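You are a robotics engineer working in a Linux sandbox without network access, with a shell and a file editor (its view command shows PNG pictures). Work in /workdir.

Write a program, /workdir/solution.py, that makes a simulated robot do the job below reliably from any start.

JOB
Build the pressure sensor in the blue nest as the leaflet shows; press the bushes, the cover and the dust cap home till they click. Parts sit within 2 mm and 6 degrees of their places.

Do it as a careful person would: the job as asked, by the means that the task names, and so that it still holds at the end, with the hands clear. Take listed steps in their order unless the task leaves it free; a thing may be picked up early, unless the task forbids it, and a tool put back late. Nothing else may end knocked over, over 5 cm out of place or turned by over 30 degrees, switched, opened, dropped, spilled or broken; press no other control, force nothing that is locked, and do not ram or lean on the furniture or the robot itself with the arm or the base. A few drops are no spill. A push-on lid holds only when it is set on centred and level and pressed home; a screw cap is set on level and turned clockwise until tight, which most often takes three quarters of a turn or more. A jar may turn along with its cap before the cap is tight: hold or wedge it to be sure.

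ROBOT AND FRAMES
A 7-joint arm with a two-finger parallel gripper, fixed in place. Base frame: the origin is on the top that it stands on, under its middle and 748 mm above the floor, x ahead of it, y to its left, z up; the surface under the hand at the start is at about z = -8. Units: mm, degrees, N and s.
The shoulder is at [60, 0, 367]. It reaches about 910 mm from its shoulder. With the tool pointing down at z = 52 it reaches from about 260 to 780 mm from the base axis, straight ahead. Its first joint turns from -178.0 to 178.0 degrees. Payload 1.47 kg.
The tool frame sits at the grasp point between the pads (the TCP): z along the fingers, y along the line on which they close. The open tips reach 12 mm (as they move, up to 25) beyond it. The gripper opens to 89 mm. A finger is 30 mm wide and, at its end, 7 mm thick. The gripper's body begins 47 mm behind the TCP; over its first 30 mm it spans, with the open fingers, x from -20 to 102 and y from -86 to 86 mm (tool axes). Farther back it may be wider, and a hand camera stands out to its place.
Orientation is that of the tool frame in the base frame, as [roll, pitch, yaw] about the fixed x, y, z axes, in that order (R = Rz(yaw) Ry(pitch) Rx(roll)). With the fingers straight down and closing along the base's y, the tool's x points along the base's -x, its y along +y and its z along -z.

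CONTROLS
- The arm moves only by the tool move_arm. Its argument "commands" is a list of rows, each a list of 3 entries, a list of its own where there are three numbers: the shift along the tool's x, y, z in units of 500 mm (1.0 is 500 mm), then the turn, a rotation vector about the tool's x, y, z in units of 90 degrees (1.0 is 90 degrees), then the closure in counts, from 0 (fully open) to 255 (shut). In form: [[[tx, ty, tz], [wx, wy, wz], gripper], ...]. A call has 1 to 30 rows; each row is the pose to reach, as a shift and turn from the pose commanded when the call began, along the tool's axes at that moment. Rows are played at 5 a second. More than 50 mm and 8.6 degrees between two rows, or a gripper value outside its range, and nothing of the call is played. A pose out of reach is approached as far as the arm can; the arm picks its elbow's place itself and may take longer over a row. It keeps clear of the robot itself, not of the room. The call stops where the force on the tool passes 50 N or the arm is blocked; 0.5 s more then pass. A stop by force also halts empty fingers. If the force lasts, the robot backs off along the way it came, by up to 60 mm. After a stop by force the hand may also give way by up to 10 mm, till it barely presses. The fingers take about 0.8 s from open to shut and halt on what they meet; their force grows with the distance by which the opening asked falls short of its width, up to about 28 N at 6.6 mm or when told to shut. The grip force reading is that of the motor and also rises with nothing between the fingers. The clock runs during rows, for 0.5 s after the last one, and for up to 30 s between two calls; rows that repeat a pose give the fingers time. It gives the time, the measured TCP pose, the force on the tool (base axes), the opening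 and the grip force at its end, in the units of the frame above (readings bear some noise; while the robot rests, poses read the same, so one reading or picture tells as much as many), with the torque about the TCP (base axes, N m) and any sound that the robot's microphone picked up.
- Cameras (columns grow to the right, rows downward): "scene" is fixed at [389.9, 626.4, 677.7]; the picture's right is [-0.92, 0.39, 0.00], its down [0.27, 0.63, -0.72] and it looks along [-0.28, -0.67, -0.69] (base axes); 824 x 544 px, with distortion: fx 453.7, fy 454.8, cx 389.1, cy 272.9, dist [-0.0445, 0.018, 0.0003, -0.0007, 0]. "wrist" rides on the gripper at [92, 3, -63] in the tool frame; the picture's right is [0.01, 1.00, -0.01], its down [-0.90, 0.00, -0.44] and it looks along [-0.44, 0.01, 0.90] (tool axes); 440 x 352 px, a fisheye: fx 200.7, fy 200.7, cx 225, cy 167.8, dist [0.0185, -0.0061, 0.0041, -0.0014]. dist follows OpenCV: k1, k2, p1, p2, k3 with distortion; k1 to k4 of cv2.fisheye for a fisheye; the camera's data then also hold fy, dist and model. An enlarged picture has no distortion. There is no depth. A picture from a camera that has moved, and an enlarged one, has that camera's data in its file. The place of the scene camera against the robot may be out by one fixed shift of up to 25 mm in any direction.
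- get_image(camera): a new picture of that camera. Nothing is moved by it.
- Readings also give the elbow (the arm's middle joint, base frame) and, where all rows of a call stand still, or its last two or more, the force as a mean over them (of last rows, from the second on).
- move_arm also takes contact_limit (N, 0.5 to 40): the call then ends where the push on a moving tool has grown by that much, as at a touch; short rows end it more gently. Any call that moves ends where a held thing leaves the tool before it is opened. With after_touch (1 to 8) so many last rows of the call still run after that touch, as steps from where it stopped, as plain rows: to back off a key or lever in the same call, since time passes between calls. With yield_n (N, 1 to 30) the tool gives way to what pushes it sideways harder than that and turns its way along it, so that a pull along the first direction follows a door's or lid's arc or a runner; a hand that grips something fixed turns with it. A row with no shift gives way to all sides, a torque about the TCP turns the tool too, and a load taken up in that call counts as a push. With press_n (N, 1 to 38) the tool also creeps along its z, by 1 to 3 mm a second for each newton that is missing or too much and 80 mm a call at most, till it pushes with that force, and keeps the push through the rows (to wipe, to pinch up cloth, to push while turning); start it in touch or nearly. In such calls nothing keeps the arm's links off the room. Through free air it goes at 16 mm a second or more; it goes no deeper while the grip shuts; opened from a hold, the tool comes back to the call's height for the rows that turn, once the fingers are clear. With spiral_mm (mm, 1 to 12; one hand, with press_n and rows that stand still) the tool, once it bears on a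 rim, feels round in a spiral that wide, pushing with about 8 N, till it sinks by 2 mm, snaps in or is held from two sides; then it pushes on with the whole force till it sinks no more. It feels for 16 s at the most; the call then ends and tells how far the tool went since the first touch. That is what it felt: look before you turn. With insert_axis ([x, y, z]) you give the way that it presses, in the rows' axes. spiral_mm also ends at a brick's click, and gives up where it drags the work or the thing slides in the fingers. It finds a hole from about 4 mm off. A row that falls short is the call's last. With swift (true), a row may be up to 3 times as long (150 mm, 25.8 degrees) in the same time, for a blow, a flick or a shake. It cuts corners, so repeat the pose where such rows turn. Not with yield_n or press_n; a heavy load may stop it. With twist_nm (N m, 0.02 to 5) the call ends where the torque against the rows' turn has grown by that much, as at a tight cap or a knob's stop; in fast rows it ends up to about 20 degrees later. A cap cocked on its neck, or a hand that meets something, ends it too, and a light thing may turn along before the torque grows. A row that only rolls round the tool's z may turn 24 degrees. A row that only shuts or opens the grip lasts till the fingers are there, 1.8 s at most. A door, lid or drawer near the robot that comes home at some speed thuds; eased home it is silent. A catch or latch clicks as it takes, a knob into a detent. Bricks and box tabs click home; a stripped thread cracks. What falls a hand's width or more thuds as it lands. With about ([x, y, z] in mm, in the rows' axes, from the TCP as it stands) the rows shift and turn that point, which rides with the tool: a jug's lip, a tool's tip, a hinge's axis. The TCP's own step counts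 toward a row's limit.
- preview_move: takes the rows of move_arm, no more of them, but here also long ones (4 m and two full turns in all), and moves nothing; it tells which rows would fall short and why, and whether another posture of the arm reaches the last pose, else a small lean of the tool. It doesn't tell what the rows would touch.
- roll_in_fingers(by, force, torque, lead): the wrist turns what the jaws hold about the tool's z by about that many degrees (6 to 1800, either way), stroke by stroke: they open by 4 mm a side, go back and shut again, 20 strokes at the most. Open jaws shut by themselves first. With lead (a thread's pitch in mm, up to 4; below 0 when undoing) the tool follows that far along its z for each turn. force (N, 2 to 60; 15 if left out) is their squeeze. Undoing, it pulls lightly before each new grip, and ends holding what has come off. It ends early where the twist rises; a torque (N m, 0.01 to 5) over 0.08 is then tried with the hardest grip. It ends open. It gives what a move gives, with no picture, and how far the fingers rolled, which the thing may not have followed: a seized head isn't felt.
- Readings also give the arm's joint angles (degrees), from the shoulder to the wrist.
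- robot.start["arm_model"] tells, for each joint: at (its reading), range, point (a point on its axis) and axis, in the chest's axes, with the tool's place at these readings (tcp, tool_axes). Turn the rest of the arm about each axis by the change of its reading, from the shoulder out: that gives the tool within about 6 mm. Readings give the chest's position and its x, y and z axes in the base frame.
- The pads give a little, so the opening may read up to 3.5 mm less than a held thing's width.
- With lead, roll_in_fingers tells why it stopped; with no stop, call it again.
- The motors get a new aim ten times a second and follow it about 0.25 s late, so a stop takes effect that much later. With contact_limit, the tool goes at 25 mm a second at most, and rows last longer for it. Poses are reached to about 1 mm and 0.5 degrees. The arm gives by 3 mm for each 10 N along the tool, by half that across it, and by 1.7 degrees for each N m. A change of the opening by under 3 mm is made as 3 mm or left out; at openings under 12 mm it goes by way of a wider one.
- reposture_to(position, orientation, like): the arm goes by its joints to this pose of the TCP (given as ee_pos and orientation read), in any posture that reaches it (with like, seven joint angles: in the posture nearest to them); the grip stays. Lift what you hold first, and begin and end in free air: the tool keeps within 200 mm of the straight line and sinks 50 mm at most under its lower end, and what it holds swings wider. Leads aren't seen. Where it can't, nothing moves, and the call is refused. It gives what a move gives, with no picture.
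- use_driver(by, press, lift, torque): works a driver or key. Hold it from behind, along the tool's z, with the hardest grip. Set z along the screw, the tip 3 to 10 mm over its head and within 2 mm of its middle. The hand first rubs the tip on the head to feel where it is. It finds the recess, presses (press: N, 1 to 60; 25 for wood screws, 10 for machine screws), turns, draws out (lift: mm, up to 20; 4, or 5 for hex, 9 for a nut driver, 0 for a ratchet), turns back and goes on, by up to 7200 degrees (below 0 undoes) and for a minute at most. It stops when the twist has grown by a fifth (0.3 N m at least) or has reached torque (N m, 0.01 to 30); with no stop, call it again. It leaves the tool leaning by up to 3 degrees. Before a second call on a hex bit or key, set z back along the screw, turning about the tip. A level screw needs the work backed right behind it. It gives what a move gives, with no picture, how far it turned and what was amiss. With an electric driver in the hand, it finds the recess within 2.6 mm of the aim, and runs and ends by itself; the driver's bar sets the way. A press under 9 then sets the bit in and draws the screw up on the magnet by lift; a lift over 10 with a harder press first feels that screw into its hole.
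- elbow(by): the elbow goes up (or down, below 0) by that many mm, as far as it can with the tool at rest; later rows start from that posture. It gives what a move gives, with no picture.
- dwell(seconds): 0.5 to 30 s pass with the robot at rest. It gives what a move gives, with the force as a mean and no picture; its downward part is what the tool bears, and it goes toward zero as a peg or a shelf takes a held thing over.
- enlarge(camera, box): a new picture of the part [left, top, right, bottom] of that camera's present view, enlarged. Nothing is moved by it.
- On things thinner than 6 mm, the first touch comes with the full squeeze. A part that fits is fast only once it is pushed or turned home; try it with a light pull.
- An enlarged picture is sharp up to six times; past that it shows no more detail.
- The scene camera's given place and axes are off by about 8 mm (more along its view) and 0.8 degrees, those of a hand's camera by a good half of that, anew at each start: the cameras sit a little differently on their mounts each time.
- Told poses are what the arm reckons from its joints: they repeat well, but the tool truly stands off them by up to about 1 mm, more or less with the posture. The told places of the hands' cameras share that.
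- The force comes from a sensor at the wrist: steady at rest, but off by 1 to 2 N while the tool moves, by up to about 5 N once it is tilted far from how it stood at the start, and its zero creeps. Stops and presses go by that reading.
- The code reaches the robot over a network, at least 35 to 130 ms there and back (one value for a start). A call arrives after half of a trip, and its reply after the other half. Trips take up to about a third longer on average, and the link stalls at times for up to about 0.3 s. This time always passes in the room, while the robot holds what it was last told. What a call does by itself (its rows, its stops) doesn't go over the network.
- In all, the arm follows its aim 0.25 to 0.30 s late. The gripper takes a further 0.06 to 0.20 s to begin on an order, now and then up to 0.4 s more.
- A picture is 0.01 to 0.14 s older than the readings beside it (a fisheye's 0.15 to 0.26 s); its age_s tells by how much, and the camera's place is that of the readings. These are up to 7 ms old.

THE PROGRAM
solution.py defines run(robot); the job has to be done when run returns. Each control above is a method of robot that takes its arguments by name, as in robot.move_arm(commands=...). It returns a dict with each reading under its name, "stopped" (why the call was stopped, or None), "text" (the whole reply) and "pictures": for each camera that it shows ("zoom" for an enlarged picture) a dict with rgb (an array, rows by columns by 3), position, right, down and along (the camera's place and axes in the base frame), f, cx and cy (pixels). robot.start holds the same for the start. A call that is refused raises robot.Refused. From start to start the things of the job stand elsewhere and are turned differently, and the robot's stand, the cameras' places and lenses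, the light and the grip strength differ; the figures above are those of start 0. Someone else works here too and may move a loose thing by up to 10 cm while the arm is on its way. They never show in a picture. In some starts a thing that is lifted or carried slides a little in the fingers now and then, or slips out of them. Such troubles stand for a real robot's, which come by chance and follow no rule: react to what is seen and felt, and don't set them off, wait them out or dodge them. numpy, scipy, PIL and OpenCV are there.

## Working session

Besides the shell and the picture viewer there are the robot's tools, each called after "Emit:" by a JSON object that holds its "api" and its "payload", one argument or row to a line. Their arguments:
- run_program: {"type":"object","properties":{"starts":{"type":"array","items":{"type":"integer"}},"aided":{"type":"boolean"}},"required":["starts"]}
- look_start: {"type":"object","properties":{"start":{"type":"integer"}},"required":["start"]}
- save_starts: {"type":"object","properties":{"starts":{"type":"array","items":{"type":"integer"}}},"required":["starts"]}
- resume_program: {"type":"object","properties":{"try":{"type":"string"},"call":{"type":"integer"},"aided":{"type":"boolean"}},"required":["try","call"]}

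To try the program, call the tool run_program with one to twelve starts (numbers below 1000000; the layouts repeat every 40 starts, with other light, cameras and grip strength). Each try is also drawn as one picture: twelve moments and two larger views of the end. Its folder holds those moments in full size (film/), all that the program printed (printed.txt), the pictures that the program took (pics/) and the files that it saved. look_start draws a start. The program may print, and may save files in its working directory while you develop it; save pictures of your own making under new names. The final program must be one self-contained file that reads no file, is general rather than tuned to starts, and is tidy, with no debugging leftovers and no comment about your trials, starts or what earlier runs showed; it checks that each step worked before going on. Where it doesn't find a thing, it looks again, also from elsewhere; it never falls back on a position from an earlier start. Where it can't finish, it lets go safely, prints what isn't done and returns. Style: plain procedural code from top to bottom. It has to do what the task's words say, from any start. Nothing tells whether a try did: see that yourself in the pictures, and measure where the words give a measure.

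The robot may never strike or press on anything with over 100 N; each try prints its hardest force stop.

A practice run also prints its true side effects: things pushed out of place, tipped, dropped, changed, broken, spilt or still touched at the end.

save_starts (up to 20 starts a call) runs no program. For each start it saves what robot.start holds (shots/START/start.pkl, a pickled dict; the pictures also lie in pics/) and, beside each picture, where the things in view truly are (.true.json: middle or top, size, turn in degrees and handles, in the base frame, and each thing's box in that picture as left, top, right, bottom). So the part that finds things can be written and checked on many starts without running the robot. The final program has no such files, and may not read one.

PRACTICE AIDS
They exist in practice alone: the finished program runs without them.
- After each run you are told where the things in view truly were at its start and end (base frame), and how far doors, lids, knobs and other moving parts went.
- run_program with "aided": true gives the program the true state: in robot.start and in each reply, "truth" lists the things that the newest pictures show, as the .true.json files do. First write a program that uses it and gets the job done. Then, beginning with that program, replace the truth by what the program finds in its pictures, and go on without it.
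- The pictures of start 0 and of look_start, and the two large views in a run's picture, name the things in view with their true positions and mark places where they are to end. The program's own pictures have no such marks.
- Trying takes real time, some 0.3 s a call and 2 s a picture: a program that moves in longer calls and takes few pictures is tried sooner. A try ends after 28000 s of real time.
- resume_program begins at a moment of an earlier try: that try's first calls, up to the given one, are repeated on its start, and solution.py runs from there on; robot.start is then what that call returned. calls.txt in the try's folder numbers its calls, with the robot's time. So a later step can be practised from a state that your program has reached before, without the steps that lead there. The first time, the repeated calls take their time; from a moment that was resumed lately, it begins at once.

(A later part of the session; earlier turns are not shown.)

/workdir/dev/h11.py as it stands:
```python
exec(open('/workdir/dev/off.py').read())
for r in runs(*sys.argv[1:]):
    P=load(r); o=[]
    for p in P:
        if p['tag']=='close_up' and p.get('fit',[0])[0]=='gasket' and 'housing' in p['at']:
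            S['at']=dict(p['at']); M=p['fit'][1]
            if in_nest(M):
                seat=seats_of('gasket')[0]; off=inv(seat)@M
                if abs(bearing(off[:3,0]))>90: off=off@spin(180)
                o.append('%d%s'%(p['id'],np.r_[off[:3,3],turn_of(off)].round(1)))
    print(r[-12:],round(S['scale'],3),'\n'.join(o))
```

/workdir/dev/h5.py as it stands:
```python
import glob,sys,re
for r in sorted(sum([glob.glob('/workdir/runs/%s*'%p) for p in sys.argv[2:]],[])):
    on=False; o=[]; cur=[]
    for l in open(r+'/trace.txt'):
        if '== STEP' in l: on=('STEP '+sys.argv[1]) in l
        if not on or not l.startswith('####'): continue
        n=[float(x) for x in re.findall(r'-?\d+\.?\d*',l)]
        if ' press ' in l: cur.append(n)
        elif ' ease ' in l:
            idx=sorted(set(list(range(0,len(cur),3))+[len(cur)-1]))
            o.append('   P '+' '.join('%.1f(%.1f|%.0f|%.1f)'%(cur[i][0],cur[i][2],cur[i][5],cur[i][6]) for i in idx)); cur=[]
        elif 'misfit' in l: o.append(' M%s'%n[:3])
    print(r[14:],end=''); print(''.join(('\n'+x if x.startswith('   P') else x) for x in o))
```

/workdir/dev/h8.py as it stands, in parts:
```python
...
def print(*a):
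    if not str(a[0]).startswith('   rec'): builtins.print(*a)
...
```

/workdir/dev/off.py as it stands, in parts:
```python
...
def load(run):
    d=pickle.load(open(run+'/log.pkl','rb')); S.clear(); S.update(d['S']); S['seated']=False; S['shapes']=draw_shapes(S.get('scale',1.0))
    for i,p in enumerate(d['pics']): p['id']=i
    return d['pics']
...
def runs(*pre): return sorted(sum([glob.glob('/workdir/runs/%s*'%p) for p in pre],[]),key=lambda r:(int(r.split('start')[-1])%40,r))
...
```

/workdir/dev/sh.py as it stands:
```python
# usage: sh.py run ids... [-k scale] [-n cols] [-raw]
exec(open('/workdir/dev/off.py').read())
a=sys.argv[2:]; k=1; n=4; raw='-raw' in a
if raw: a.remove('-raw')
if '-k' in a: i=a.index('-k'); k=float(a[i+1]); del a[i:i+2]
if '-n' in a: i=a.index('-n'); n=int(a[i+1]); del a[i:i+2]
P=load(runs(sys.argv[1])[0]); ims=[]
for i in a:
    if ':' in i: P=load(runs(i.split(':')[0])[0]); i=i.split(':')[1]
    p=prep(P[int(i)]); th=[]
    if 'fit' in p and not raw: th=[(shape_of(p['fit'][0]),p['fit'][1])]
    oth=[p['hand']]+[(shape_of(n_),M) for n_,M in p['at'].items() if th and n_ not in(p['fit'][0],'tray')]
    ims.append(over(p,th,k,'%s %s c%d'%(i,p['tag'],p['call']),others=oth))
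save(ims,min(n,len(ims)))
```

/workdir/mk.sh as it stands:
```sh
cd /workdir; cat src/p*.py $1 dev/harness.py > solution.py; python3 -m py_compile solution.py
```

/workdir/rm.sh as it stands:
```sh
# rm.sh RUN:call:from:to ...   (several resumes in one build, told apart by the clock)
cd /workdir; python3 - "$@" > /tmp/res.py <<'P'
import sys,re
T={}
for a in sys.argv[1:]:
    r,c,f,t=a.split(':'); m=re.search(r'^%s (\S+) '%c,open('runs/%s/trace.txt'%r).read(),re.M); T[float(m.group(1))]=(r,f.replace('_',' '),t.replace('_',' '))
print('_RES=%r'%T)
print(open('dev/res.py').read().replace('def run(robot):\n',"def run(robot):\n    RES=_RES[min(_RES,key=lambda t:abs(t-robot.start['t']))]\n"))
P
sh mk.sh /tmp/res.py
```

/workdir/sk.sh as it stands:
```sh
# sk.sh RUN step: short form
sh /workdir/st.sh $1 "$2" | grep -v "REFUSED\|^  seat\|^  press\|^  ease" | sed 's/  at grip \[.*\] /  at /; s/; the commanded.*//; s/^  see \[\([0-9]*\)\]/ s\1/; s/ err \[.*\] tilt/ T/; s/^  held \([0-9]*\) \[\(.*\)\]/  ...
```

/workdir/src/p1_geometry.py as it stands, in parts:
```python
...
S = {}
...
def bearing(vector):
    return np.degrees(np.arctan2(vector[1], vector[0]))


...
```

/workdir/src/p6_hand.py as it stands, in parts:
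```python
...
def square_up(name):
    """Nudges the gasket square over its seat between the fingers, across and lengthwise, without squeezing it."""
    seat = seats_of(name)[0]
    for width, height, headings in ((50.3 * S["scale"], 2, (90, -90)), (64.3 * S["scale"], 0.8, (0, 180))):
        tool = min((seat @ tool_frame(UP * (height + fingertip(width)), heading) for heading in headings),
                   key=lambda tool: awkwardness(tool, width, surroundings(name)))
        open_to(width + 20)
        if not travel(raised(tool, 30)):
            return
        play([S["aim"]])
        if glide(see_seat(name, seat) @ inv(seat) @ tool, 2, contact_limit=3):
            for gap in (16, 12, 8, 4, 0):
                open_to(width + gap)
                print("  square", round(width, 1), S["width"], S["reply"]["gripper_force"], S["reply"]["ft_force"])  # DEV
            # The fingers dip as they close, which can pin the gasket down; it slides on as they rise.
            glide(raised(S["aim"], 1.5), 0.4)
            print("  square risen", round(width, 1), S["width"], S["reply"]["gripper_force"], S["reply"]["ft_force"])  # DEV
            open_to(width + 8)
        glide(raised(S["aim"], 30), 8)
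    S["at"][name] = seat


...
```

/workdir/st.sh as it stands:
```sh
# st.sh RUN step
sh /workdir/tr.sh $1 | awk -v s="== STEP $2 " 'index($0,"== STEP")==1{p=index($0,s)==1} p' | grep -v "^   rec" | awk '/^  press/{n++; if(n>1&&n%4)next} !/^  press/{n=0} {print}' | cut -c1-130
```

Emit:
{"api": "resume_program", "payload": {
  "try": "077_start428",
  "call": 325,
  "aided": true
}}

```text
start 428: the program ran to its end; ended at 707 s after 95 calls; force stops 0; side effects: none; picture: runs/078_start428/film.png
truly, at the start (base frame, mm): open housing middle [421.0, 16.0, 7.0], turned 36.0 degrees; contact block middle [709.0, -168.0, 4.0], turned -86.0 degrees; circuit board middle [409.0, -486.0, 2.0], turned 56.0 degrees; gel ring middle [490.0, -275.0, 14.0], turned -34.0 degrees; cover gasket middle [597.0, -255.0, 12.0], turned 148.0 degrees; stem seal middle [533.0, -303.0, 12.0], turned 138.0 degrees; stem cover middle [245.0, 74.0, 18.0], turned 5.0 degrees; flanged bush middle [289.0, -218.0, 3.0], turned 42.0 degrees; flanged bush middle [377.0, -223.0, 11.0], turned -126.0 degrees; dust cap middle [593.0, -143.0, 3.0], turned 10.0 degrees; leaflet middle [604.0, 145.0, 127.0], turned -49.0 degrees
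truly, at the end (base frame, mm): open housing middle [347.0, -90.0, 19.0], turned -45.0 degrees; contact block middle [343.0, -94.0, 29.0], turned -45.0 degrees; circuit board middle [361.0, -77.0, 34.0], turned -45.0 degrees; gel ring middle [361.0, -76.0, 33.0], turned 43.0 degrees; cover gasket middle [357.0, -80.0, 25.0], turned -45.0 degrees; stem seal middle [534.0, -302.0, 12.0], turned 139.0 degrees; stem cover middle [245.0, 74.0, 18.0], turned 5.0 degrees; flanged bush middle [328.0, -52.0, 16.0], turned 40.0 degrees; flanged bush middle [385.0, -109.0, 16.0], turned -157.0 degrees; dust cap middle [593.0, -143.0, 3.0], turned 10.0 degrees; kitting board middle [513.0, -238.0, 4.0], turned -34.0 degrees; leaflet middle [604.0, 145.0, 127.0], turned -49.0 degrees
The sensor: ok
real 295 cpu 85
```

Emit:
{"api": "resume_program", "payload": {
  "try": "077_start428",
  "call": 418,
  "aided": true
}}

```text
start 428: the program ran to its end; ended at 1000 s after 179 calls; force stops 0; side effects: none; picture: runs/079_start428/film.png
truly, at the start (base frame, mm): open housing middle [421.0, 16.0, 7.0], turned 36.0 degrees; contact block middle [709.0, -168.0, 4.0], turned -86.0 degrees; circuit board middle [409.0, -486.0, 2.0], turned 56.0 degrees; gel ring middle [490.0, -275.0, 14.0], turned -34.0 degrees; cover gasket middle [597.0, -255.0, 12.0], turned 148.0 degrees; stem seal middle [533.0, -303.0, 12.0], turned 138.0 degrees; stem cover middle [245.0, 74.0, 18.0], turned 5.0 degrees; flanged bush middle [289.0, -218.0, 3.0], turned 42.0 degrees; flanged bush middle [377.0, -223.0, 11.0], turned -126.0 degrees; dust cap middle [593.0, -143.0, 3.0], turned 10.0 degrees; leaflet middle [604.0, 145.0, 127.0], turned -49.0 degrees
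truly, at the end (base frame, mm): open housing middle [347.0, -90.0, 19.0], turned -45.0 degrees; contact block middle [343.0, -94.0, 29.0], turned -45.0 degrees; circuit board middle [361.0, -77.0, 34.0], turned -45.0 degrees; gel ring middle [361.0, -77.0, 33.0], turned 43.0 degrees; cover gasket middle [357.0, -80.0, 25.0], turned 135.0 degrees; stem seal middle [534.0, -302.0, 12.0], turned 139.0 degrees; stem cover middle [245.0, 74.0, 18.0], turned 5.0 degrees; flanged bush middle [328.0, -51.0, 16.0], turned 40.0 degrees; flanged bush middle [386.0, -109.0, 16.0], turned -157.0 degrees; dust cap middle [593.0, -143.0, 3.0], turned 10.0 degrees; kitting board middle [513.0, -238.0, 4.0], turned -34.0 degrees; leaflet middle [604.0, 145.0, 127.0], turned -49.0 degrees
The sensor: ok
real 452 cpu 107
```

```bash
cd /workdir && python3 dev/h11.py 078 079; python3 dev/h5.py gasket 078 | cut -c1-200;  python3 dev/h5.py gasket 079 | cut -c1-200; grep -h -B2 "square risen" runs/07[89]*/trace.txt | grep "####" | head -24
```

```text
078_start428 1.021 7[ 2.1  2.1  8.6 -7.6 10.6  1.6]
9[ 2.   2.1  8.7 -7.8 10.3  1.5]
13[ 0.5  0.2  8.  -0.3  0.9  0. ]
17[-0.2 -0.1  0.1 -0.  -0.  -0.2]
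079_start428 1.021 7[-0.5  3.5  5.7 -8.6 -0.6 -1. ]
11[-0.7  1.9  5.2 -8.9 -0.2 -1. ]
15[-0.7  3.   5.2 -9.  -0.1 -1. ]
19[-0.6  0.9  5.4 -8.7 -0.1 -0.5]
23[-0.7  0.   0.4 -0.   0.  -0.2]
078_start428 M[3.8, 8.6, 13.2] M[0.9, 8.0, 1.0]
   P 4.1(-1.1|1|40.0) 2.6(-1.1|4|40.0) 0.6(-1.3|7|40.3) 0.1(-1.4|15|41.8) -0.1(-1.4|18|42.1)
   P 4.0(0.3|2|46.1) 2.5(0.7|5|46.1) 0.1(0.9|7|46.4) -0.7(1.1|16|47.2) M[1.1, 0.1, 0.0]
079_start428 M[4.2, 5.8, 8.6] M[2.7, 5.2, 8.9]
   P 5.5(0.0|2|40.3) 5.0(-0.8|9|40.0) 4.7(-0.8|15|40.7) 4.5(-0.5|23|41.8) 4.2(-0.3|30|42.8)
   P 9.5(0.4|2|44.6) 9.2(0.4|8|45.4) 8.7(0.4|16|46.1) 8.4(0.8|21|46.8) 7.8(1.1|28|50.4) M[3.1, 5.4, 9.1] M[1.7, 5.5, 8.7]
   P 5.3(-0.3|2|39.6) 4.9(-0.6|9|40.0) 0.7(-0.5|6|40.0) 0.3(-0.3|13|40.7) -0.1(-0.7|21|42.1)
   P 3.6(0.7|-0|44.6) 1.6(0.7|4|44.6) 0.1(0.5|7|45.4) -0.3(0.7|15|46.4) M[0.8, 0.4, 0.0]
####   square 51.4 51.8 0.1 [-0.3, -0.3, -0.6]
####   square risen 51.4 51.8 0.0 [-0.4, -0.4, -0.6]
####   square 65.7 66.2 2.5 [2.0, 2.1, 2.5]
####   square risen 65.7 66.2 1.7 [1.6, 1.5, 1.7]
####   square 51.4 51.1 0.3 [0.0, 0.0, -0.7]
####   square risen 51.4 51.1 0.1 [0.2, 0.0, -0.7]
####   square 65.7 67.3 1.9 [1.5, 1.9, 1.3]
####   square risen 65.7 66.2 0.3 [0.5, 0.4, 0.8]
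```

```bash
cd /workdir && grep -h -B5 -A1 "square risen 65" runs/07[89]*/trace.txt | grep -v "####" | cut -c1-100; sed -i 's/glide(raised(S\["aim"\], 1.5), 0.4)/glide(raised(S["aim"], 3), 0.4)/' src/p6_hand.py; sh rm.sh 077_start428:325:gasket:gasket 077_start428:418:gasket:gasket
```

```text
44 771.3 mov [357.2, -79.9, 43.7] [-179.8, 0.1, -45.4] F[1.2, 1.2, 1.0] w70.6 g1.6 j[-16, 18, 1, 160
45 772.5 mov [358.3, -78.9, 44.9] [-179.4, 0.0, -45.3] F[2.0, 2.1, 2.5] w66.2 g2.5 j[-16, 18, 2, 160
46 774.2 mov [357.3, -80.1, 45.7] [-179.5, 0.1, -45.4] F[1.6, 1.5, 1.7] w66.2 g1.7 j[-16, 17, 1, 160
47 775.4 mov [357.3, -80.1, 44.8] [-180.0, -0.1, -45.4] F[-0.1, -0.3, -0.5] w74.2 g0.0 j[-14, 18, 0,
--
124 906.4 mov [357.5, -80.2, 43.8] [-179.9, 0.0, -45.5] F[0.8, 0.8, 0.0] w70.6 g0.4 j[-15, 18, 0, 16
125 907.6 mov [358.1, -79.8, 44.5] [-179.7, -0.1, -45.5] F[1.5, 1.9, 1.3] w67.3 g1.9 j[-16, 18, 1, 1
126 909.2 mov [357.0, -80.1, 45.4] [-179.8, 0.0, -45.6] F[0.5, 0.4, 0.8] w66.2 g0.3 j[-15, 18, 0, 16
127 910.4 mov [357.0, -80.1, 45.3] [-179.8, 0.0, -45.6] F[0.0, -0.1, -0.8] w73.4 g0.0 j[-15, 18, 0, 
```

Emit:
{"api": "resume_program", "payload": {
  "try": "077_start428",
  "call": 418,
  "aided": true
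}}

```text
start 428: the program ran to its end; ended at 880 s after 98 calls; force stops 0; side effects: none; picture: runs/080_start428/film.png
truly, at the start (base frame, mm): open housing middle [421.0, 16.0, 7.0], turned 36.0 degrees; contact block middle [709.0, -168.0, 4.0], turned -86.0 degrees; circuit board middle [409.0, -486.0, 2.0], turned 56.0 degrees; gel ring middle [490.0, -275.0, 14.0], turned -34.0 degrees; cover gasket middle [597.0, -255.0, 12.0], turned 148.0 degrees; stem seal middle [533.0, -303.0, 12.0], turned 138.0 degrees; stem cover middle [245.0, 74.0, 18.0], turned 5.0 degrees; flanged bush middle [289.0, -218.0, 3.0], turned 42.0 degrees; flanged bush middle [377.0, -223.0, 11.0], turned -126.0 degrees; dust cap middle [593.0, -143.0, 3.0], turned 10.0 degrees; leaflet middle [604.0, 145.0, 127.0], turned -49.0 degrees
truly, at the end (base frame, mm): open housing middle [347.0, -90.0, 19.0], turned -45.0 degrees; contact block middle [343.0, -94.0, 29.0], turned -46.0 degrees; circuit board middle [361.0, -77.0, 34.0], turned -45.0 degrees; gel ring middle [361.0, -77.0, 33.0], turned 43.0 degrees; cover gasket middle [356.0, -80.0, 25.0], turned 135.0 degrees; stem seal middle [534.0, -302.0, 12.0], turned 139.0 degrees; stem cover middle [245.0, 74.0, 18.0], turned 5.0 degrees; flanged bush middle [328.0, -52.0, 16.0], turned 40.0 degrees; flanged bush middle [385.0, -109.0, 16.0], turned -157.0 degrees; dust cap middle [593.0, -143.0, 3.0], turned 10.0 degrees; kitting board middle [513.0, -238.0, 4.0], turned -34.0 degrees; leaflet middle [604.0, 145.0, 127.0], turned -49.0 degrees
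The sensor: ok
real 310 cpu 93
```

```bash
cd /workdir && python3 dev/h11.py 080; python3 dev/h5.py gasket 080 | cut -c1-200; grep -h -B5 -A1 "square risen 65" runs/080*/trace.txt | grep -v "####" | cut -c1-100
```

```text
080_start428 1.021 7[-0.5  3.4  5.4 -8.6 -0.6 -1. ]
11[-0.7  1.   5.2 -8.6 -0.  -0.1]
15[ 0.  -0.5  0.9 -0.3 -0.3 -0.1]
080_start428 M[4.2, 5.5, 8.7] M[1.5, 5.3, 8.6]
   P 5.1(-0.4|2|39.6) 5.0(-0.5|7|39.6) 0.5(-0.3|7|40.0) 0.2(-0.4|13|40.7) -0.0(-0.5|18|41.0)
   P 3.5(0.4|1|46.1) 2.2(0.5|4|46.1) -0.1(0.6|8|46.4) -0.6(1.2|16|47.5) M[1.3, 1.0, 0.4]
44 768.8 mov [357.7, -80.7, 43.6] [-179.9, 0.0, -45.7] F[1.1, 0.6, 0.4] w70.6 g1.4 j[-15, 18, 0, 160
45 770.0 mov [358.1, -80.3, 44.4] [-179.6, 0.0, -45.7] F[1.5, 1.5, 1.1] w67.0 g1.4 j[-16, 18, 1, 160
46 772.4 mov [357.0, -80.2, 46.7] [-179.9, 0.0, -45.7] F[-0.2, -0.4, -0.9] w66.2 g0.2 j[-15, 17, 0, 
47 773.7 mov [357.0, -80.2, 46.7] [-179.9, 0.0, -45.7] F[-0.1, -0.4, -0.9] w74.5 g0.1 j[-15, 17, 0, 
```

```bash
cd /workdir && sh mk.sh && echo ok
```

```text
ok
```

Emit:
{"api": "run_program", "payload": {
  "starts": [436,437,438,439,1011,1015,1020,1022,1023,1026,1028,1032]
}}

```text
start 436: the program ran to its end; ended at 946 s after 586 calls; force stops 0; side effects: none; picture: runs/081_start436/film.png
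truly, at the start (base frame, mm): open housing middle [306.0, 320.0, 9.0], turned 93.0 degrees; contact block middle [580.0, 343.0, 6.0], turned -52.0 degrees; circuit board middle [494.0, 60.0, 4.0], turned 80.0 degrees; gel ring middle [695.0, 150.0, 16.0], turned 5.0 degrees; cover gasket middle [768.0, 229.0, 14.0], turned -171.0 degrees; stem seal middle [748.0, 154.0, 14.0], turned -164.0 degrees; stem cover middle [105.0, 336.0, 20.0], turned -87.0 degrees; flanged bush middle [469.0, 301.0, 5.0], turned 154.0 degrees; flanged bush middle [289.0, 183.0, 5.0], turned 126.0 degrees; dust cap middle [853.0, 132.0, 4.0], turned 102.0 degrees; kitting board middle [689.0, 193.0, 5.0], turned 5.0 degrees; leaflet middle [407.0, 530.0, 129.0], turned -3.0 degrees
truly, at the end (base frame, mm): open housing middle [412.0, 225.0, 22.0], turned -7.0 degrees; cover gasket middle [413.0, 239.0, 28.0], turned 173.0 degrees; stem seal middle [414.0, 239.0, 56.0], turned -140.0 degrees; stem cover middle [413.0, 239.0, 54.0], turned 173.0 degrees; flanged bush middle [455.0, 234.0, 19.0], turned 97.0 degrees; flanged bush middle [372.0, 244.0, 19.0], turned 75.0 degrees; dust cap middle [413.0, 239.0, 73.0], turned 108.0 degrees; leaflet middle [407.0, 530.0, 129.0], turned -3.0 degrees; kitting board middle [690.0, 197.0, 6.0], turned 6.0 degrees
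The sensor is built.
real 1607 cpu 238

start 437: the program ran to its end; ended at 949 s after 618 calls; force stops 0; side effects: none; picture: runs/081_start437/film.png
truly, at the start (base frame, mm): open housing middle [137.0, 773.0, 4.0], turned 14.0 degrees; contact block middle [19.0, 448.0, 1.0], turned -41.0 degrees; circuit board middle [345.0, 394.0, -1.0], turned 141.0 degrees; gel ring middle [172.0, 365.0, 10.0], turned -94.0 degrees; cover gasket middle [236.0, 285.0, 9.0], turned -92.0 degrees; stem seal middle [169.0, 317.0, 9.0], turned 67.0 degrees; stem cover middle [246.0, 760.0, 14.0], turned -108.0 degrees; flanged bush middle [85.0, 499.0, 0.0], turned -8.0 degrees; flanged bush middle [271.0, 455.0, 8.0], turned -175.0 degrees; dust cap middle [-24.0, 496.0, 0.0], turned 99.0 degrees
truly, at the end (base frame, mm): open housing middle [186.0, 575.0, 16.0], turned -84.0 degrees; cover gasket middle [198.0, 576.0, 21.0], turned -84.0 degrees; stem seal middle [199.0, 576.0, 47.0], turned 73.0 degrees; stem cover middle [198.0, 576.0, 45.0], turned -84.0 degrees; flanged bush middle [195.0, 614.0, 13.0], turned -10.0 degrees; flanged bush middle [202.0, 537.0, 13.0], turned -138.0 degrees; dust cap middle [198.0, 576.0, 63.0], turned 74.0 degrees; kitting board middle [215.0, 364.0, 1.0], turned -93.0 degrees; leaflet middle [537.0, 652.0, 125.0], turned -75.0 degrees
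The sensor is built.
real 1747 cpu 205

start 438: the program ran to its end; ended at 919 s after 561 calls; force stops 0; side effects: none; picture: runs/081_start438/film.png
truly, at the start (base frame, mm): open housing middle [291.0, 366.0, 4.0], turned -150.0 degrees; contact block middle [434.0, 317.0, 1.0], turned 137.0 degrees; circuit board middle [495.0, 422.0, -1.0], turned 95.0 degrees; gel ring middle [625.0, 210.0, 11.0], turned 11.0 degrees; cover gasket middle [683.0, 294.0, 9.0], turned -177.0 degrees; stem seal middle [673.0, 219.0, 9.0], turned 172.0 degrees; stem cover middle [120.0, 256.0, 15.0], turned -145.0 degrees; flanged bush middle [435.0, 79.0, 1.0], turned 52.0 degrees; flanged bush middle [628.0, 74.0, 1.0], turned -29.0 degrees; dust cap middle [488.0, 50.0, 0.0], turned 53.0 degrees; kitting board middle [615.0, 250.0, 1.0], turned 11.0 degrees
truly, at the end (base frame, mm): open housing middle [353.0, 223.0, 16.0], turned -2.0 degrees; cover gasket middle [353.0, 236.0, 22.0], turned 178.0 degrees; stem seal middle [353.0, 235.0, 48.0], turned -160.0 degrees; stem cover middle [353.0, 235.0, 46.0], turned 178.0 degrees; flanged bush middle [314.0, 237.0, 13.0], turned 38.0 degrees; flanged bush middle [392.0, 234.0, 13.0], turned -30.0 degrees; dust cap middle [353.0, 235.0, 64.0], turned 96.0 degrees; kitting board middle [615.0, 250.0, 1.0], turned 11.0 degrees; leaflet middle [445.0, 568.0, 125.0], turned -2.0 degrees
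The sensor is built.
real 1592 cpu 201

start 439: the program ran to its end; ended at 1049 s after 644 calls; force stops 0; side effects: none; picture: runs/081_start439/film.png
truly, at the start (base frame, mm): open housing middle [250.0, -130.0, 11.0], turned -37.0 degrees; contact block middle [411.0, -363.0, 8.0], turned 96.0 degrees; circuit board middle [218.0, -441.0, 6.0], turned -127.0 degrees; gel ring middle [377.0, -532.0, 18.0], turned -125.0 degrees; cover gasket middle [390.0, -636.0, 16.0], turned 54.0 degrees; stem seal middle [348.0, -574.0, 16.0], turned 52.0 degrees; stem cover middle [409.0, 25.0, 22.0], turned 100.0 degrees; flanged bush middle [445.0, -378.0, 7.0], turned 136.0 degrees; flanged bush middle [239.0, -558.0, 7.0], turned -20.0 degrees; dust cap middle [160.0, -629.0, 7.0], turned 36.0 degrees; leaflet middle [616.0, -181.0, 131.0], turned -83.0 degrees; kitting board middle [412.0, -555.0, 8.0], turned -125.0 degrees
truly, at the end (base frame, mm): open housing middle [283.0, -288.0, 23.0], turned -84.0 degrees; cover gasket middle [295.0, -286.0, 29.0], turned -84.0 degrees; stem seal middle [295.0, -286.0, 55.0], turned 58.0 degrees; stem cover middle [296.0, -286.0, 54.0], turned 96.0 degrees; flanged bush middle [291.0, -247.0, 20.0], turned 100.0 degrees; flanged bush middle [300.0, -326.0, 20.0], turned -30.0 degrees; dust cap middle [296.0, -286.0, 72.0], turned 54.0 degrees; leaflet middle [616.0, -181.0, 131.0], turned -83.0 degrees; kitting board middle [412.0, -555.0, 8.0], turned -125.0 degrees
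The sensor is built.
real 1861 cpu 293

start 1011: the program ran to its end; ended at 839 s after 559 calls; force stops 0; side effects: none; picture: runs/081_start1011/film.png
truly, at the start (base frame, mm): open housing middle [659.0, 149.0, 10.0], turned 147.0 degrees; contact block middle [322.0, 136.0, 7.0], turned -119.0 degrees; circuit board middle [326.0, 48.0, 5.0], turned -22.0 degrees; gel ring middle [316.0, -69.0, 17.0], turned -147.0 degrees; cover gasket middle [291.0, -178.0, 15.0], turned 32.0 degrees; stem seal middle [272.0, -98.0, 15.0], turned -157.0 degrees; stem cover middle [715.0, 418.0, 21.0], turned -134.0 degrees; flanged bush middle [399.0, -76.0, 15.0], turned 164.0 degrees; flanged bush middle [576.0, 26.0, 6.0], turned -83.0 degrees; dust cap middle [477.0, -9.0, 6.0], turned -117.0 degrees; kitting board middle [342.0, -105.0, 7.0], turned -147.0 degrees; leaflet middle [794.0, 0.0, 130.0], turned -145.0 degrees
truly, at the end (base frame, mm): open housing middle [460.0, 152.0, 23.0], turned -136.0 degrees; cover gasket middle [470.0, 142.0, 29.0], turned 43.0 degrees; stem seal middle [470.0, 142.0, 57.0], turned -115.0 degrees; stem cover middle [469.0, 142.0, 55.0], turned -137.0 degrees; flanged bush middle [439.0, 113.0, 20.0], turned -137.0 degrees; flanged bush middle [500.0, 171.0, 20.0], turned -70.0 degrees; dust cap middle [469.0, 142.0, 74.0], turned -104.0 degrees; kitting board middle [342.0, -105.0, 7.0], turned -147.0 degrees; leaflet middle [794.0, 0.0, 130.0], turned -145.0 degrees
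The sensor is built.
real 1409 cpu 172

start 1015: the program ran to its end; ended at 926 s after 566 calls; force stops 0; side effects: none; picture: runs/081_start1015/film.png
truly, at the start (base frame, mm): open housing middle [330.0, -149.0, 3.0], turned -84.0 degrees; contact block middle [126.0, -256.0, 0.0], turned -109.0 degrees; circuit board middle [433.0, -294.0, -2.0], turned 94.0 degrees; gel ring middle [218.0, -622.0, 9.0], turned -61.0 degrees; cover gasket middle [314.0, -651.0, 7.0], turned 125.0 degrees; stem seal middle [241.0, -663.0, 7.0], turned 116.0 degrees; stem cover middle [217.0, 42.0, 13.0], turned 8.0 degrees; flanged bush middle [163.0, -285.0, -1.0], turned 93.0 degrees; flanged bush middle [158.0, -412.0, -1.0], turned 152.0 degrees; dust cap middle [197.0, -515.0, 6.0], turned 160.0 degrees; leaflet middle [600.0, -294.0, 124.0], turned -95.0 degrees; kitting board middle [252.0, -602.0, 0.0], turned -61.0 degrees
truly, at the end (base frame, mm): open housing middle [264.0, -303.0, 14.0], turned -85.0 degrees; cover gasket middle [276.0, -302.0, 20.0], turned 95.0 degrees; stem seal middle [276.0, -302.0, 45.0], turned 136.0 degrees; stem cover middle [276.0, -302.0, 43.0], turned -85.0 degrees; flanged bush middle [273.0, -265.0, 12.0], turned 64.0 degrees; flanged bush middle [279.0, -339.0, 12.0], turned 141.0 degrees; dust cap middle [276.0, -302.0, 60.0], turned 179.0 degrees; leaflet middle [600.0, -294.0, 124.0], turned -95.0 degrees; kitting board middle [252.0, -602.0, 0.0], turned -61.0 degrees
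The sensor is built.
real 1713 cpu 266

start 1020: the program ran to its end; ended at 1299 s after 833 calls; force stops 0; side effects: none; picture: runs/081_start1020/film.png
truly, at the start (base frame, mm): open housing middle [166.0, 763.0, 10.0], turned -94.0 degrees; contact block middle [116.0, 303.0, 15.0], turned 15.0 degrees; circuit board middle [217.0, 340.0, 13.0], turned -79.0 degrees; gel ring middle [168.0, 201.0, 17.0], turned -67.0 degrees; cover gasket middle [267.0, 162.0, 15.0], turned 114.0 degrees; stem seal middle [188.0, 154.0, 15.0], turned -67.0 degrees; stem cover middle [336.0, 565.0, 21.0], turned -75.0 degrees; flanged bush middle [125.0, 622.0, 6.0], turned -50.0 degrees; flanged bush middle [444.0, 323.0, 6.0], turned 111.0 degrees; dust cap middle [60.0, 232.0, 6.0], turned -98.0 degrees; kitting board middle [207.0, 220.0, 7.0], turned -67.0 degrees
truly, at the end (base frame, mm): open housing middle [201.0, 510.0, 22.0], turned -86.0 degrees; cover gasket middle [214.0, 511.0, 28.0], turned 94.0 degrees; stem seal middle [214.0, 511.0, 56.0], turned -2.0 degrees; stem cover middle [214.0, 511.0, 54.0], turned -86.0 degrees; flanged bush middle [211.0, 551.0, 20.0], turned -48.0 degrees; flanged bush middle [217.0, 470.0, 20.0], turned 164.0 degrees; kitting board middle [209.0, 220.0, 7.0], turned -66.0 degrees
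Not done: the cap could not be fitted. Still to be fitted: cap.
real 2095 cpu 411

start 1022: the program ran to its end; ended at 927 s after 581 calls; force stops 0; side effects: none; picture: runs/081_start1022/film.png
truly, at the start (base frame, mm): open housing middle [350.0, 91.0, 4.0], turned 126.0 degrees; contact block middle [441.0, -108.0, 0.0], turned -5.0 degrees; circuit board middle [118.0, -336.0, -1.0], turned -81.0 degrees; gel ring middle [299.0, -383.0, 10.0], turned -105.0 degrees; cover gasket middle [349.0, -481.0, 8.0], turned 72.0 degrees; stem seal middle [287.0, -431.0, 8.0], turned -100.0 degrees; stem cover middle [437.0, 290.0, 14.0], turned -3.0 degrees; flanged bush middle [381.0, -131.0, 0.0], turned 21.0 degrees; flanged bush middle [292.0, -597.0, 0.0], turned -11.0 degrees; dust cap middle [351.0, -432.0, 7.0], turned -122.0 degrees; kitting board middle [341.0, -391.0, 0.0], turned -105.0 degrees
truly, at the end (base frame, mm): open housing middle [258.0, -103.0, 16.0], turned -88.0 degrees; cover gasket middle [271.0, -103.0, 21.0], turned 92.0 degrees; stem seal middle [271.0, -103.0, 48.0], turned -67.0 degrees; stem cover middle [271.0, -103.0, 47.0], turned -87.0 degrees; flanged bush middle [273.0, -143.0, 13.0], turned -26.0 degrees; flanged bush middle [270.0, -63.0, 13.0], turned -20.0 degrees; dust cap middle [271.0, -103.0, 65.0], turned -28.0 degrees; leaflet middle [601.0, -196.0, 124.0], turned -85.0 degrees; kitting board middle [344.0, -393.0, 0.0], turned -103.0 degrees
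The sensor is built.
real 1611 cpu 234

start 1023: the program ran to its end; ended at 1067 s after 654 calls; force stops 0; side effects: none; picture: runs/081_start1023/film.png
truly, at the start (base frame, mm): open housing middle [549.0, -229.0, 6.0], turned -162.0 degrees; contact block middle [-52.0, -289.0, 2.0], turned 124.0 degrees; circuit board middle [312.0, -370.0, 1.0], turned -134.0 degrees; gel ring middle [116.0, -282.0, 12.0], turned 172.0 degrees; cover gasket middle [34.0, -337.0, 10.0], turned -166.0 degrees; stem seal middle [69.0, -276.0, 10.0], turned 6.0 degrees; stem cover middle [657.0, -383.0, 16.0], turned 141.0 degrees; flanged bush middle [414.0, -94.0, 2.0], turned -29.0 degrees; flanged bush middle [343.0, -103.0, 2.0], turned -76.0 degrees; dust cap middle [210.0, -113.0, 1.0], turned 179.0 degrees; leaflet middle [346.0, -622.0, 126.0], turned 177.0 degrees; kitting board middle [112.0, -322.0, 2.0], turned 172.0 degrees
truly, at the end (base frame, mm): open housing middle [381.0, -245.0, 17.0], turned 176.0 degrees; cover gasket middle [380.0, -258.0, 22.0], turned -5.0 degrees; stem seal middle [381.0, -258.0, 48.0], turned 61.0 degrees; stem cover middle [380.0, -257.0, 46.0], turned 175.0 degrees; flanged bush middle [418.0, -260.0, 14.0], turned 6.0 degrees; flanged bush middle [342.0, -255.0, 14.0], turned -71.0 degrees; dust cap middle [380.0, -257.0, 63.0], turned 174.0 degrees; kitting board middle [112.0, -322.0, 2.0], turned 172.0 degrees; leaflet middle [346.0, -622.0, 126.0], turned 177.0 degrees
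The sensor is built.
real 1865 cpu 280

start 1026: the program ran to its end; ended at 872 s after 595 calls; force stops 0; side effects: none; picture: runs/081_start1026/film.png
truly, at the start (base frame, mm): open housing middle [254.0, 582.0, 11.0], turned -9.0 degrees; contact block middle [438.0, 230.0, 8.0], turned 108.0 degrees; circuit board middle [384.0, 416.0, 6.0], turned 108.0 degrees; gel ring middle [213.0, 173.0, 18.0], turned -102.0 degrees; cover gasket middle [273.0, 82.0, 16.0], turned 103.0 degrees; stem seal middle [203.0, 122.0, 16.0], turned 83.0 degrees; stem cover middle [381.0, 615.0, 22.0], turned 155.0 degrees; flanged bush middle [144.0, 208.0, 7.0], turned 118.0 degrees; flanged bush middle [448.0, 126.0, 7.0], turned -166.0 degrees; dust cap middle [325.0, -53.0, 7.0], turned -117.0 degrees; leaflet middle [600.0, 447.0, 131.0], turned -96.0 degrees; kitting board middle [257.0, 166.0, 8.0], turned -102.0 degrees
truly, at the end (base frame, mm): open housing middle [262.0, 409.0, 24.0], turned -94.0 degrees; cover gasket middle [275.0, 408.0, 30.0], turned 86.0 degrees; stem seal middle [275.0, 408.0, 58.0], turned 109.0 degrees; stem cover middle [275.0, 408.0, 56.0], turned 86.0 degrees; flanged bush middle [272.0, 366.0, 21.0], turned 109.0 degrees; flanged bush middle [278.0, 450.0, 21.0], turned -93.0 degrees; dust cap middle [275.0, 408.0, 75.0], turned -46.0 degrees; kitting board middle [257.0, 166.0, 8.0], turned -102.0 degrees; leaflet middle [600.0, 447.0, 131.0], turned -96.0 degrees
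The sensor is built.
real 1542 cpu 208

start 1028: the program ran to its end; ended at 828 s after 561 calls; force stops 0; side effects: none; picture: runs/081_start1028/film.png
truly, at the start (base frame, mm): open housing middle [421.0, 16.0, 7.0], turned 36.0 degrees; contact block middle [709.0, -168.0, 4.0], turned -86.0 degrees; circuit board middle [409.0, -486.0, 2.0], turned 56.0 degrees; gel ring middle [490.0, -275.0, 14.0], turned -34.0 degrees; cover gasket middle [597.0, -255.0, 12.0], turned 148.0 degrees; stem seal middle [533.0, -303.0, 12.0], turned 138.0 degrees; stem cover middle [245.0, 74.0, 18.0], turned 5.0 degrees; flanged bush middle [289.0, -218.0, 3.0], turned 42.0 degrees; flanged bush middle [377.0, -223.0, 11.0], turned -126.0 degrees; dust cap middle [593.0, -143.0, 3.0], turned 10.0 degrees; kitting board middle [512.0, -238.0, 4.0], turned -34.0 degrees
truly, at the end (base frame, mm): open housing middle [347.0, -90.0, 19.0], turned -45.0 degrees; cover gasket middle [356.0, -81.0, 25.0], turned 135.0 degrees; stem seal middle [356.0, -81.0, 53.0], turned 153.0 degrees; stem cover middle [357.0, -80.0, 51.0], turned -45.0 degrees; flanged bush middle [328.0, -52.0, 16.0], turned 42.0 degrees; flanged bush middle [385.0, -109.0, 16.0], turned -157.0 degrees; dust cap middle [357.0, -80.0, 69.0], turned 9.0 degrees; kitting board middle [514.0, -237.0, 4.0], turned -33.0 degrees; leaflet middle [604.0, 145.0, 127.0], turned -49.0 degrees
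The sensor is built.
real 1481 cpu 200

start 1032: the program ran to its end; ended at 933 s after 592 calls; force stops 0; side effects: none; picture: runs/081_start1032/film.png
truly, at the start (base frame, mm): open housing middle [182.0, 199.0, 3.0], turned -140.0 degrees; contact block middle [569.0, 274.0, 0.0], turned 173.0 degrees; circuit board middle [609.0, 15.0, -2.0], turned -52.0 degrees; gel ring middle [712.0, 217.0, 10.0], turned -170.0 degrees; cover gasket middle [794.0, 291.0, 8.0], turned -168.0 degrees; stem seal middle [761.0, 216.0, 8.0], turned -1.0 degrees; stem cover middle [3.0, 345.0, 14.0], turned -149.0 degrees; flanged bush middle [600.0, 151.0, -1.0], turned -162.0 degrees; flanged bush middle [487.0, 103.0, -1.0], turned -178.0 degrees; dust cap middle [718.0, 250.0, 7.0], turned -109.0 degrees; kitting board middle [710.0, 259.0, 0.0], turned -1.0 degrees
truly, at the end (base frame, mm): open housing middle [403.0, 224.0, 15.0], turned -2.0 degrees; cover gasket middle [403.0, 236.0, 21.0], turned -2.0 degrees; stem seal middle [403.0, 237.0, 48.0], turned 11.0 degrees; stem cover middle [403.0, 237.0, 46.0], turned 178.0 degrees; flanged bush middle [363.0, 238.0, 12.0], turned -178.0 degrees; flanged bush middle [443.0, 236.0, 12.0], turned 164.0 degrees; dust cap middle [403.0, 237.0, 64.0], turned -142.0 degrees; leaflet middle [311.0, 531.0, 123.0], turned 9.0 degrees; kitting board middle [711.0, 256.0, 0.0], turned -2.0 degrees
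The sensor is built.
real 1587 cpu 219
```

```bash
cd /workdir && python3 dev/sum.py 081
```

```text
081_start1011 L11 OK bush 2:spiral1 | gasket:ease2 
081_start1015 L15 OK bush 2:at grip2 | gasket:ease2 | cover:spiral1 
081_start1020 L20 FAIL gasket:ease2 | board:end[ 1.2 -1.2  0.1] | cap:NOCLICK,end[318.1 -66.3   0. ] 
081_start1022 L22 OK survey refused15 | bush 1:at grip2 | block:spiral1,REFUSED2 | ring:down3 | gasket:ease2 | cover:spiral1 
081_start1023 L23 OK survey refused10 | bush 2:at grip4,LOST1 | gasket:ease2 | board:end[ 1.2 -1.1  1.3] | cover:spiral1 
081_start1026 L26 OK bush 1:at grip2,REFUSED5 | board:end[ 0.7 -1.2  0.1] | gasket:ease2 | board:end[ 1.2 -1.2  0.1] 
081_start1028 L28 OK housing:at grip2 | block:down2 | gasket:ease2 | block:end[0.9 1.2 0.7] 
081_start1032 L32 OK gasket:ease2,end[0.7 1.2 0.5] | cover:at grip2,LOST1 
081_start436 L36 OK gasket:ease2 | cap:at grip2,spiral1 
081_start437 L37 OK housing:spiral1 | gasket:ease2 | cover:at grip2,LOST1 
081_start438 L38 OK bush 1:at grip2 | gasket:ease2 | board:end[ 0.5 -1.1  0.4] | cover:spiral1 | cap:spiral1 
081_start439 L39 OK block:at grip5,LOST1 | gasket:ease2 | board:end[ 1.2 -1.3  0.4] | cap:spiral1 
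```

```bash
cd /workdir && sh sk.sh 081_start1020 cap | cut -c1-200 | head -5; sh sk.sh 076_start420 cap | cut -c1-250; cat dev/h6.py; python3 - <<'EOF'
exec(open('/workdir/dev/off.py').read())
for r in ('081_start1020','076_start420'):
    P=load('runs/'+r)
    ps=[p for p in P if p.get('fit',[0])[0]=='cap']
    print(r,S['table'],S['scale'],[(p['id'],p['tag'][:4],p['fit'][1][:3,3].round(1).tolist()) for p in ps[:5]], S['at']['tray'][:3,3],bearing(S['at']['tray'][:3,0]))
EOF
grep -A12 "STEP cap" runs/076_start420/trace.txt | cut -c1-110 | grep -v "####"
```

```text
== STEP cap call 559; s111 0.82 lean 0.0 
M [318.1 -66.3 0. ] t 826.8; s112 0.97 lean 0.0 ; at 0.49 slant 20; overlap 1.02; grip 20.8 0.0; s145 0.96 lean 0.0 ; s157 0.97 lean 0.1 ;Not done: the cap could not be fitted. Still to be fitted: cap
== STEP cap call 597; s127 0.75 lean 0.0 
M [317.2 -66.3 0. ] t 990.9; s128 0.99 lean 0.0 ; at -0.01 slant 20; overlap 0.89; grip 20.8 20.4; h129 [ 0.4 0.61 -0.32 0.13 0.11 0.23] 0.9; h130 [ 0.02 -0.15 -0.1 -0.03 0.01 -0.37] 0.88; down (0, 0) [-0.89 0.16 -1.58] [-0.1 0.1 -0.1] [-1.2, -0.8, 0
M [0.2 1.7 0.3] t 1036.8; ! 647 [213.6, 510.3, 104.2] None snap; s134 0.88 lean 0.0 
M [ 0.2 -0. 0.2] t 1069.9;The sensor is built.;
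exec(open('/workdir/dev/off.py').read())
for a in sys.argv[1:]:
    r,i=a.split(':'); P=load(runs(r)[0]); p=P[int(i)]; name,M=p['fit']
    S.update(at=dict(p['at']),tried=[],held=None); S['at'][name]=M
    seat=nearest_seat(name,M); off=inv(seat)@M; print(a,name,off[:3,3],np.degrees(np.arcsin(off[:2,2])),'axes z',M[2,:3])
    t=time.time(); gs=list(grips_on(name,range(-180,180,10)))
    from collections import Counter
    c=Counter(); things,others=surroundings(),surroundings(name)
    for cost,tool,w in gs:
        spot=tuple((inv(M)@tool@frame((0,0,fingertip(w))))[:2,3].round(-1).astype(int))
        if release(name,inv(tool)@M,0)[0]==np.inf: c[spot,'release']+=1; continue
        cl=moved(tool,hand_points(w+2))
        if clearance(cl,[(shape_of(name),M)])<=0: c[spot,'self']+=1; continue
        if clearance(cl+UP,others,1)<=0: c[spot,'others']+=1; continue
        c[spot,'awk' if awkwardness(tool,12.5,things)==np.inf else 'OK']+=1
    print({k:sum(v for kk,v in c.items() if kk[1]==k) for k in ('release','self','others','awk','OK')}, sorted({tuple(map(int,k[0])) for k in c}))
    pl=plan_for(name); print('  plan',pl and (round(pl[0][0],1),inv(pl[0][1])[:3,3],round(180-lean(M@inv(pl[0][1]))),pl[1] is None),round(time.time()-t))
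    w=way_out(name); print('  out',w and ((inv(M)@w[0]@frame((0,0,fingertip(0))))[:3,3],w[1]))
081_start1020 -2.4423947691393657 1.0178197210870157 [(15, 'exam', [60.5, 232.3, -2.4]), (111, 'clos', [60.6, 232.3, -2.5]), (112, 'clos', [60.0, 231.7, -2.4]), (145, 'exam', [60.8, 176.7, -2.7]), (157, 'exam', [60.9, 176.2, -2.3])] [207.29 219.79  -2.78] -67.24242798416209
076_start420 -2.1547055742301673 1.0188456215112487 [(15, 'exam', [59.9, 231.9, -1.7]), (127, 'clos', [60.6, 232.2, -2.2]), (128, 'clos', [60.8, 231.8, -2.0]), (129, 'see_', [214.7, 510.3, 105.9]), (130, 'see_', [213.4, 510.3, 81.7])] [206.72 219.51  -2.44] -66.84508769674143
598 990.1 rep [114.5, 274.3, 83.8] [-179.8, -15.0, -140.0] F[-0.9, -0.3, 0.5] w22.0 g0.1 j[72, 8, 3, 156, 16, 
599 990.9 mov [114.9, 274.3, 83.6] [-179.8, -15.0, -140.1] F[-0.8, -0.2, 0.3] w22.0 g0.1 j[72, 8, 3, 156, 16, 
601 1000.6 mov [114.9, 274.3, 83.5] [-179.8, -15.0, -140.1] F[-0.9, -0.2, 0.5] w32.0 g0.1 j[72, 8, 3, 156, 16,
602 1001.8 rep [115.1, 275.0, 150.7] [179.9, -15.0, -140.0] F[-0.5, -0.1, 0.6] w32.0 g0.1 j[71, -6, 3, 156, 13
603 1005.6 rep [60.7, 256.7, 149.8] [-179.9, 20.1, 90.5] F[-1.0, -1.0, 0.0] w32.0 g0.0 j[84, -5, 6, 154, 1, 51
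604 1006.6 rep [60.0, 256.3, 76.1] [-179.8, 20.2, 90.6] F[-1.1, -0.9, 0.3] w32.0 g0.1 j[90, 11, 0, 154, 0, 35,
605 1007.4 mov [60.1, 256.4, 76.3] [-179.8, 20.1, 90.5] F[-1.0, -1.0, 0.3] w32.0 g0.0 j[90, 11, 0, 154, 0, 35,
607 1009.4 mov [60.1, 256.5, 76.4] [-179.8, 20.1, 90.5] F[-1.0, -0.9, 0.2] w32.0 g0.0 j[90, 11, 0, 154, 0, 35,
```

```bash
cd /workdir && python3 dev/sh.py 081_start1020 111 112 144 145 -n 4; python3 - <<'EOF'
exec(open('/workdir/dev/off.py').read())
tot=0; rng=np.random.default_rng(0); seen=set(); moves=[]
for r in runs('075','076','077','081','059','062'):
    P=load(r); L=int(r.split('start')[1])%40
    first={}
    for p in P:
        if 'fit' in p and p['tag'] in('examine','close_up'): first.setdefault(p['fit'][0],p['fit'][1])
    T=open(r+'/trace.txt').read()
    # moves by someone else: the part's place at its first good grip against where it was first seen
    for n,M in first.items():
        h=[i for i,p in enumerate(P) if p['held']==n]
        seg=T.split('== STEP '+n)[1].split('== STEP')[0] if '== STEP '+n in T else 'LOST'
        if h and 'LOST' not in seg:
            q=[p for p in P[:h[0]] if p.get('fit',[0])[0]==n][-1]; d=norm((q['fit'][1]-M)[:2,3])
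            if d>8: moves.append((n,round(d)))
    if L in seen: continue
    seen.add(L)
    for n,M in first.items():
        a=rng.uniform(0,6.283,2000); d=rng.uniform(40,100,2000); x=M[0,3]+d*np.cos(a); y=M[1,3]+d*np.sin(a)
        u=((abs(x)<142)&(y>-135)&(y<222)&(np.hypot(x,y)>145)).mean()
        if u>0.01: print(L,n,M[:2,3].round(),round(u,2),end='; ')
        tot+=u
print('\n',tot,len(seen),len(moves),sorted(moves))
EOF
```

```text
0 housing [116. 297.] 0.06; 1 cover [219. 225.] 0.03; 3 cover [171. 223.] 0.17; 4 housing [ 63. 307.] 0.03; 6 bush 2 [202. 272.] 0.01; 6 housing [179. 130.] 0.25; 7 cover [191. 244.] 0.06; 9 cover [ 39. 289.] 0.11; 12 bush 2 [172. 177.] 0.31; 13 cover [ 52. 308.] 0.02; 14 housing [187. 218.] 0.12; 15 cover [217.  42.] 0.02; 17 cover [151. 261.] 0.12; 18 cover [126. 267.] 0.15; 19 cover [166. 277.] 0.05; 20 seal [188. 153.] 0.22; 20 ring [169. 200.] 0.25; 20 cap [ 60. 232.] 0.44; 20 block [117. 303.] 0.04; 23 cap [ 211. -114.] 0.06; 25 board [ 229. -107.] 0.02; 25 cap [144. 127.] 0.29; 25 bush 1 [197. 271.] 0.02; 26 seal [202. 120.] 0.13; 26 ring [213. 172.] 0.08; 26 bush 1 [144. 208.] 0.28; 29 bush 2 [167. -82.] 0.1; 29 cover [177. 259.] 0.06; 30 cover [180. 283.] 0.02; 32 housing [189. 193.] 0.17; 33 housing [191. 159.] 0.2; 34 cover [206. -16.] 0.02; 35 housing [ 35. 311.] 0.02; 38 cover [119. 260.] 0.2; 
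 4.157 40 18 [('block', 57), ('block', 87), ('board', 87), ('board', 87), ('bush 1', 69), ('bush 1', 82), ('bush 1', 83), ('bush 1', 89), ('bush 2', 63), ('bush 2', 70), ('bush 2', 84), ('cap', 34), ('cap', 78), ('cap', 83), ('cover', 9), ('housing', 62), ('housing', 78), ('housing', 93)]
```

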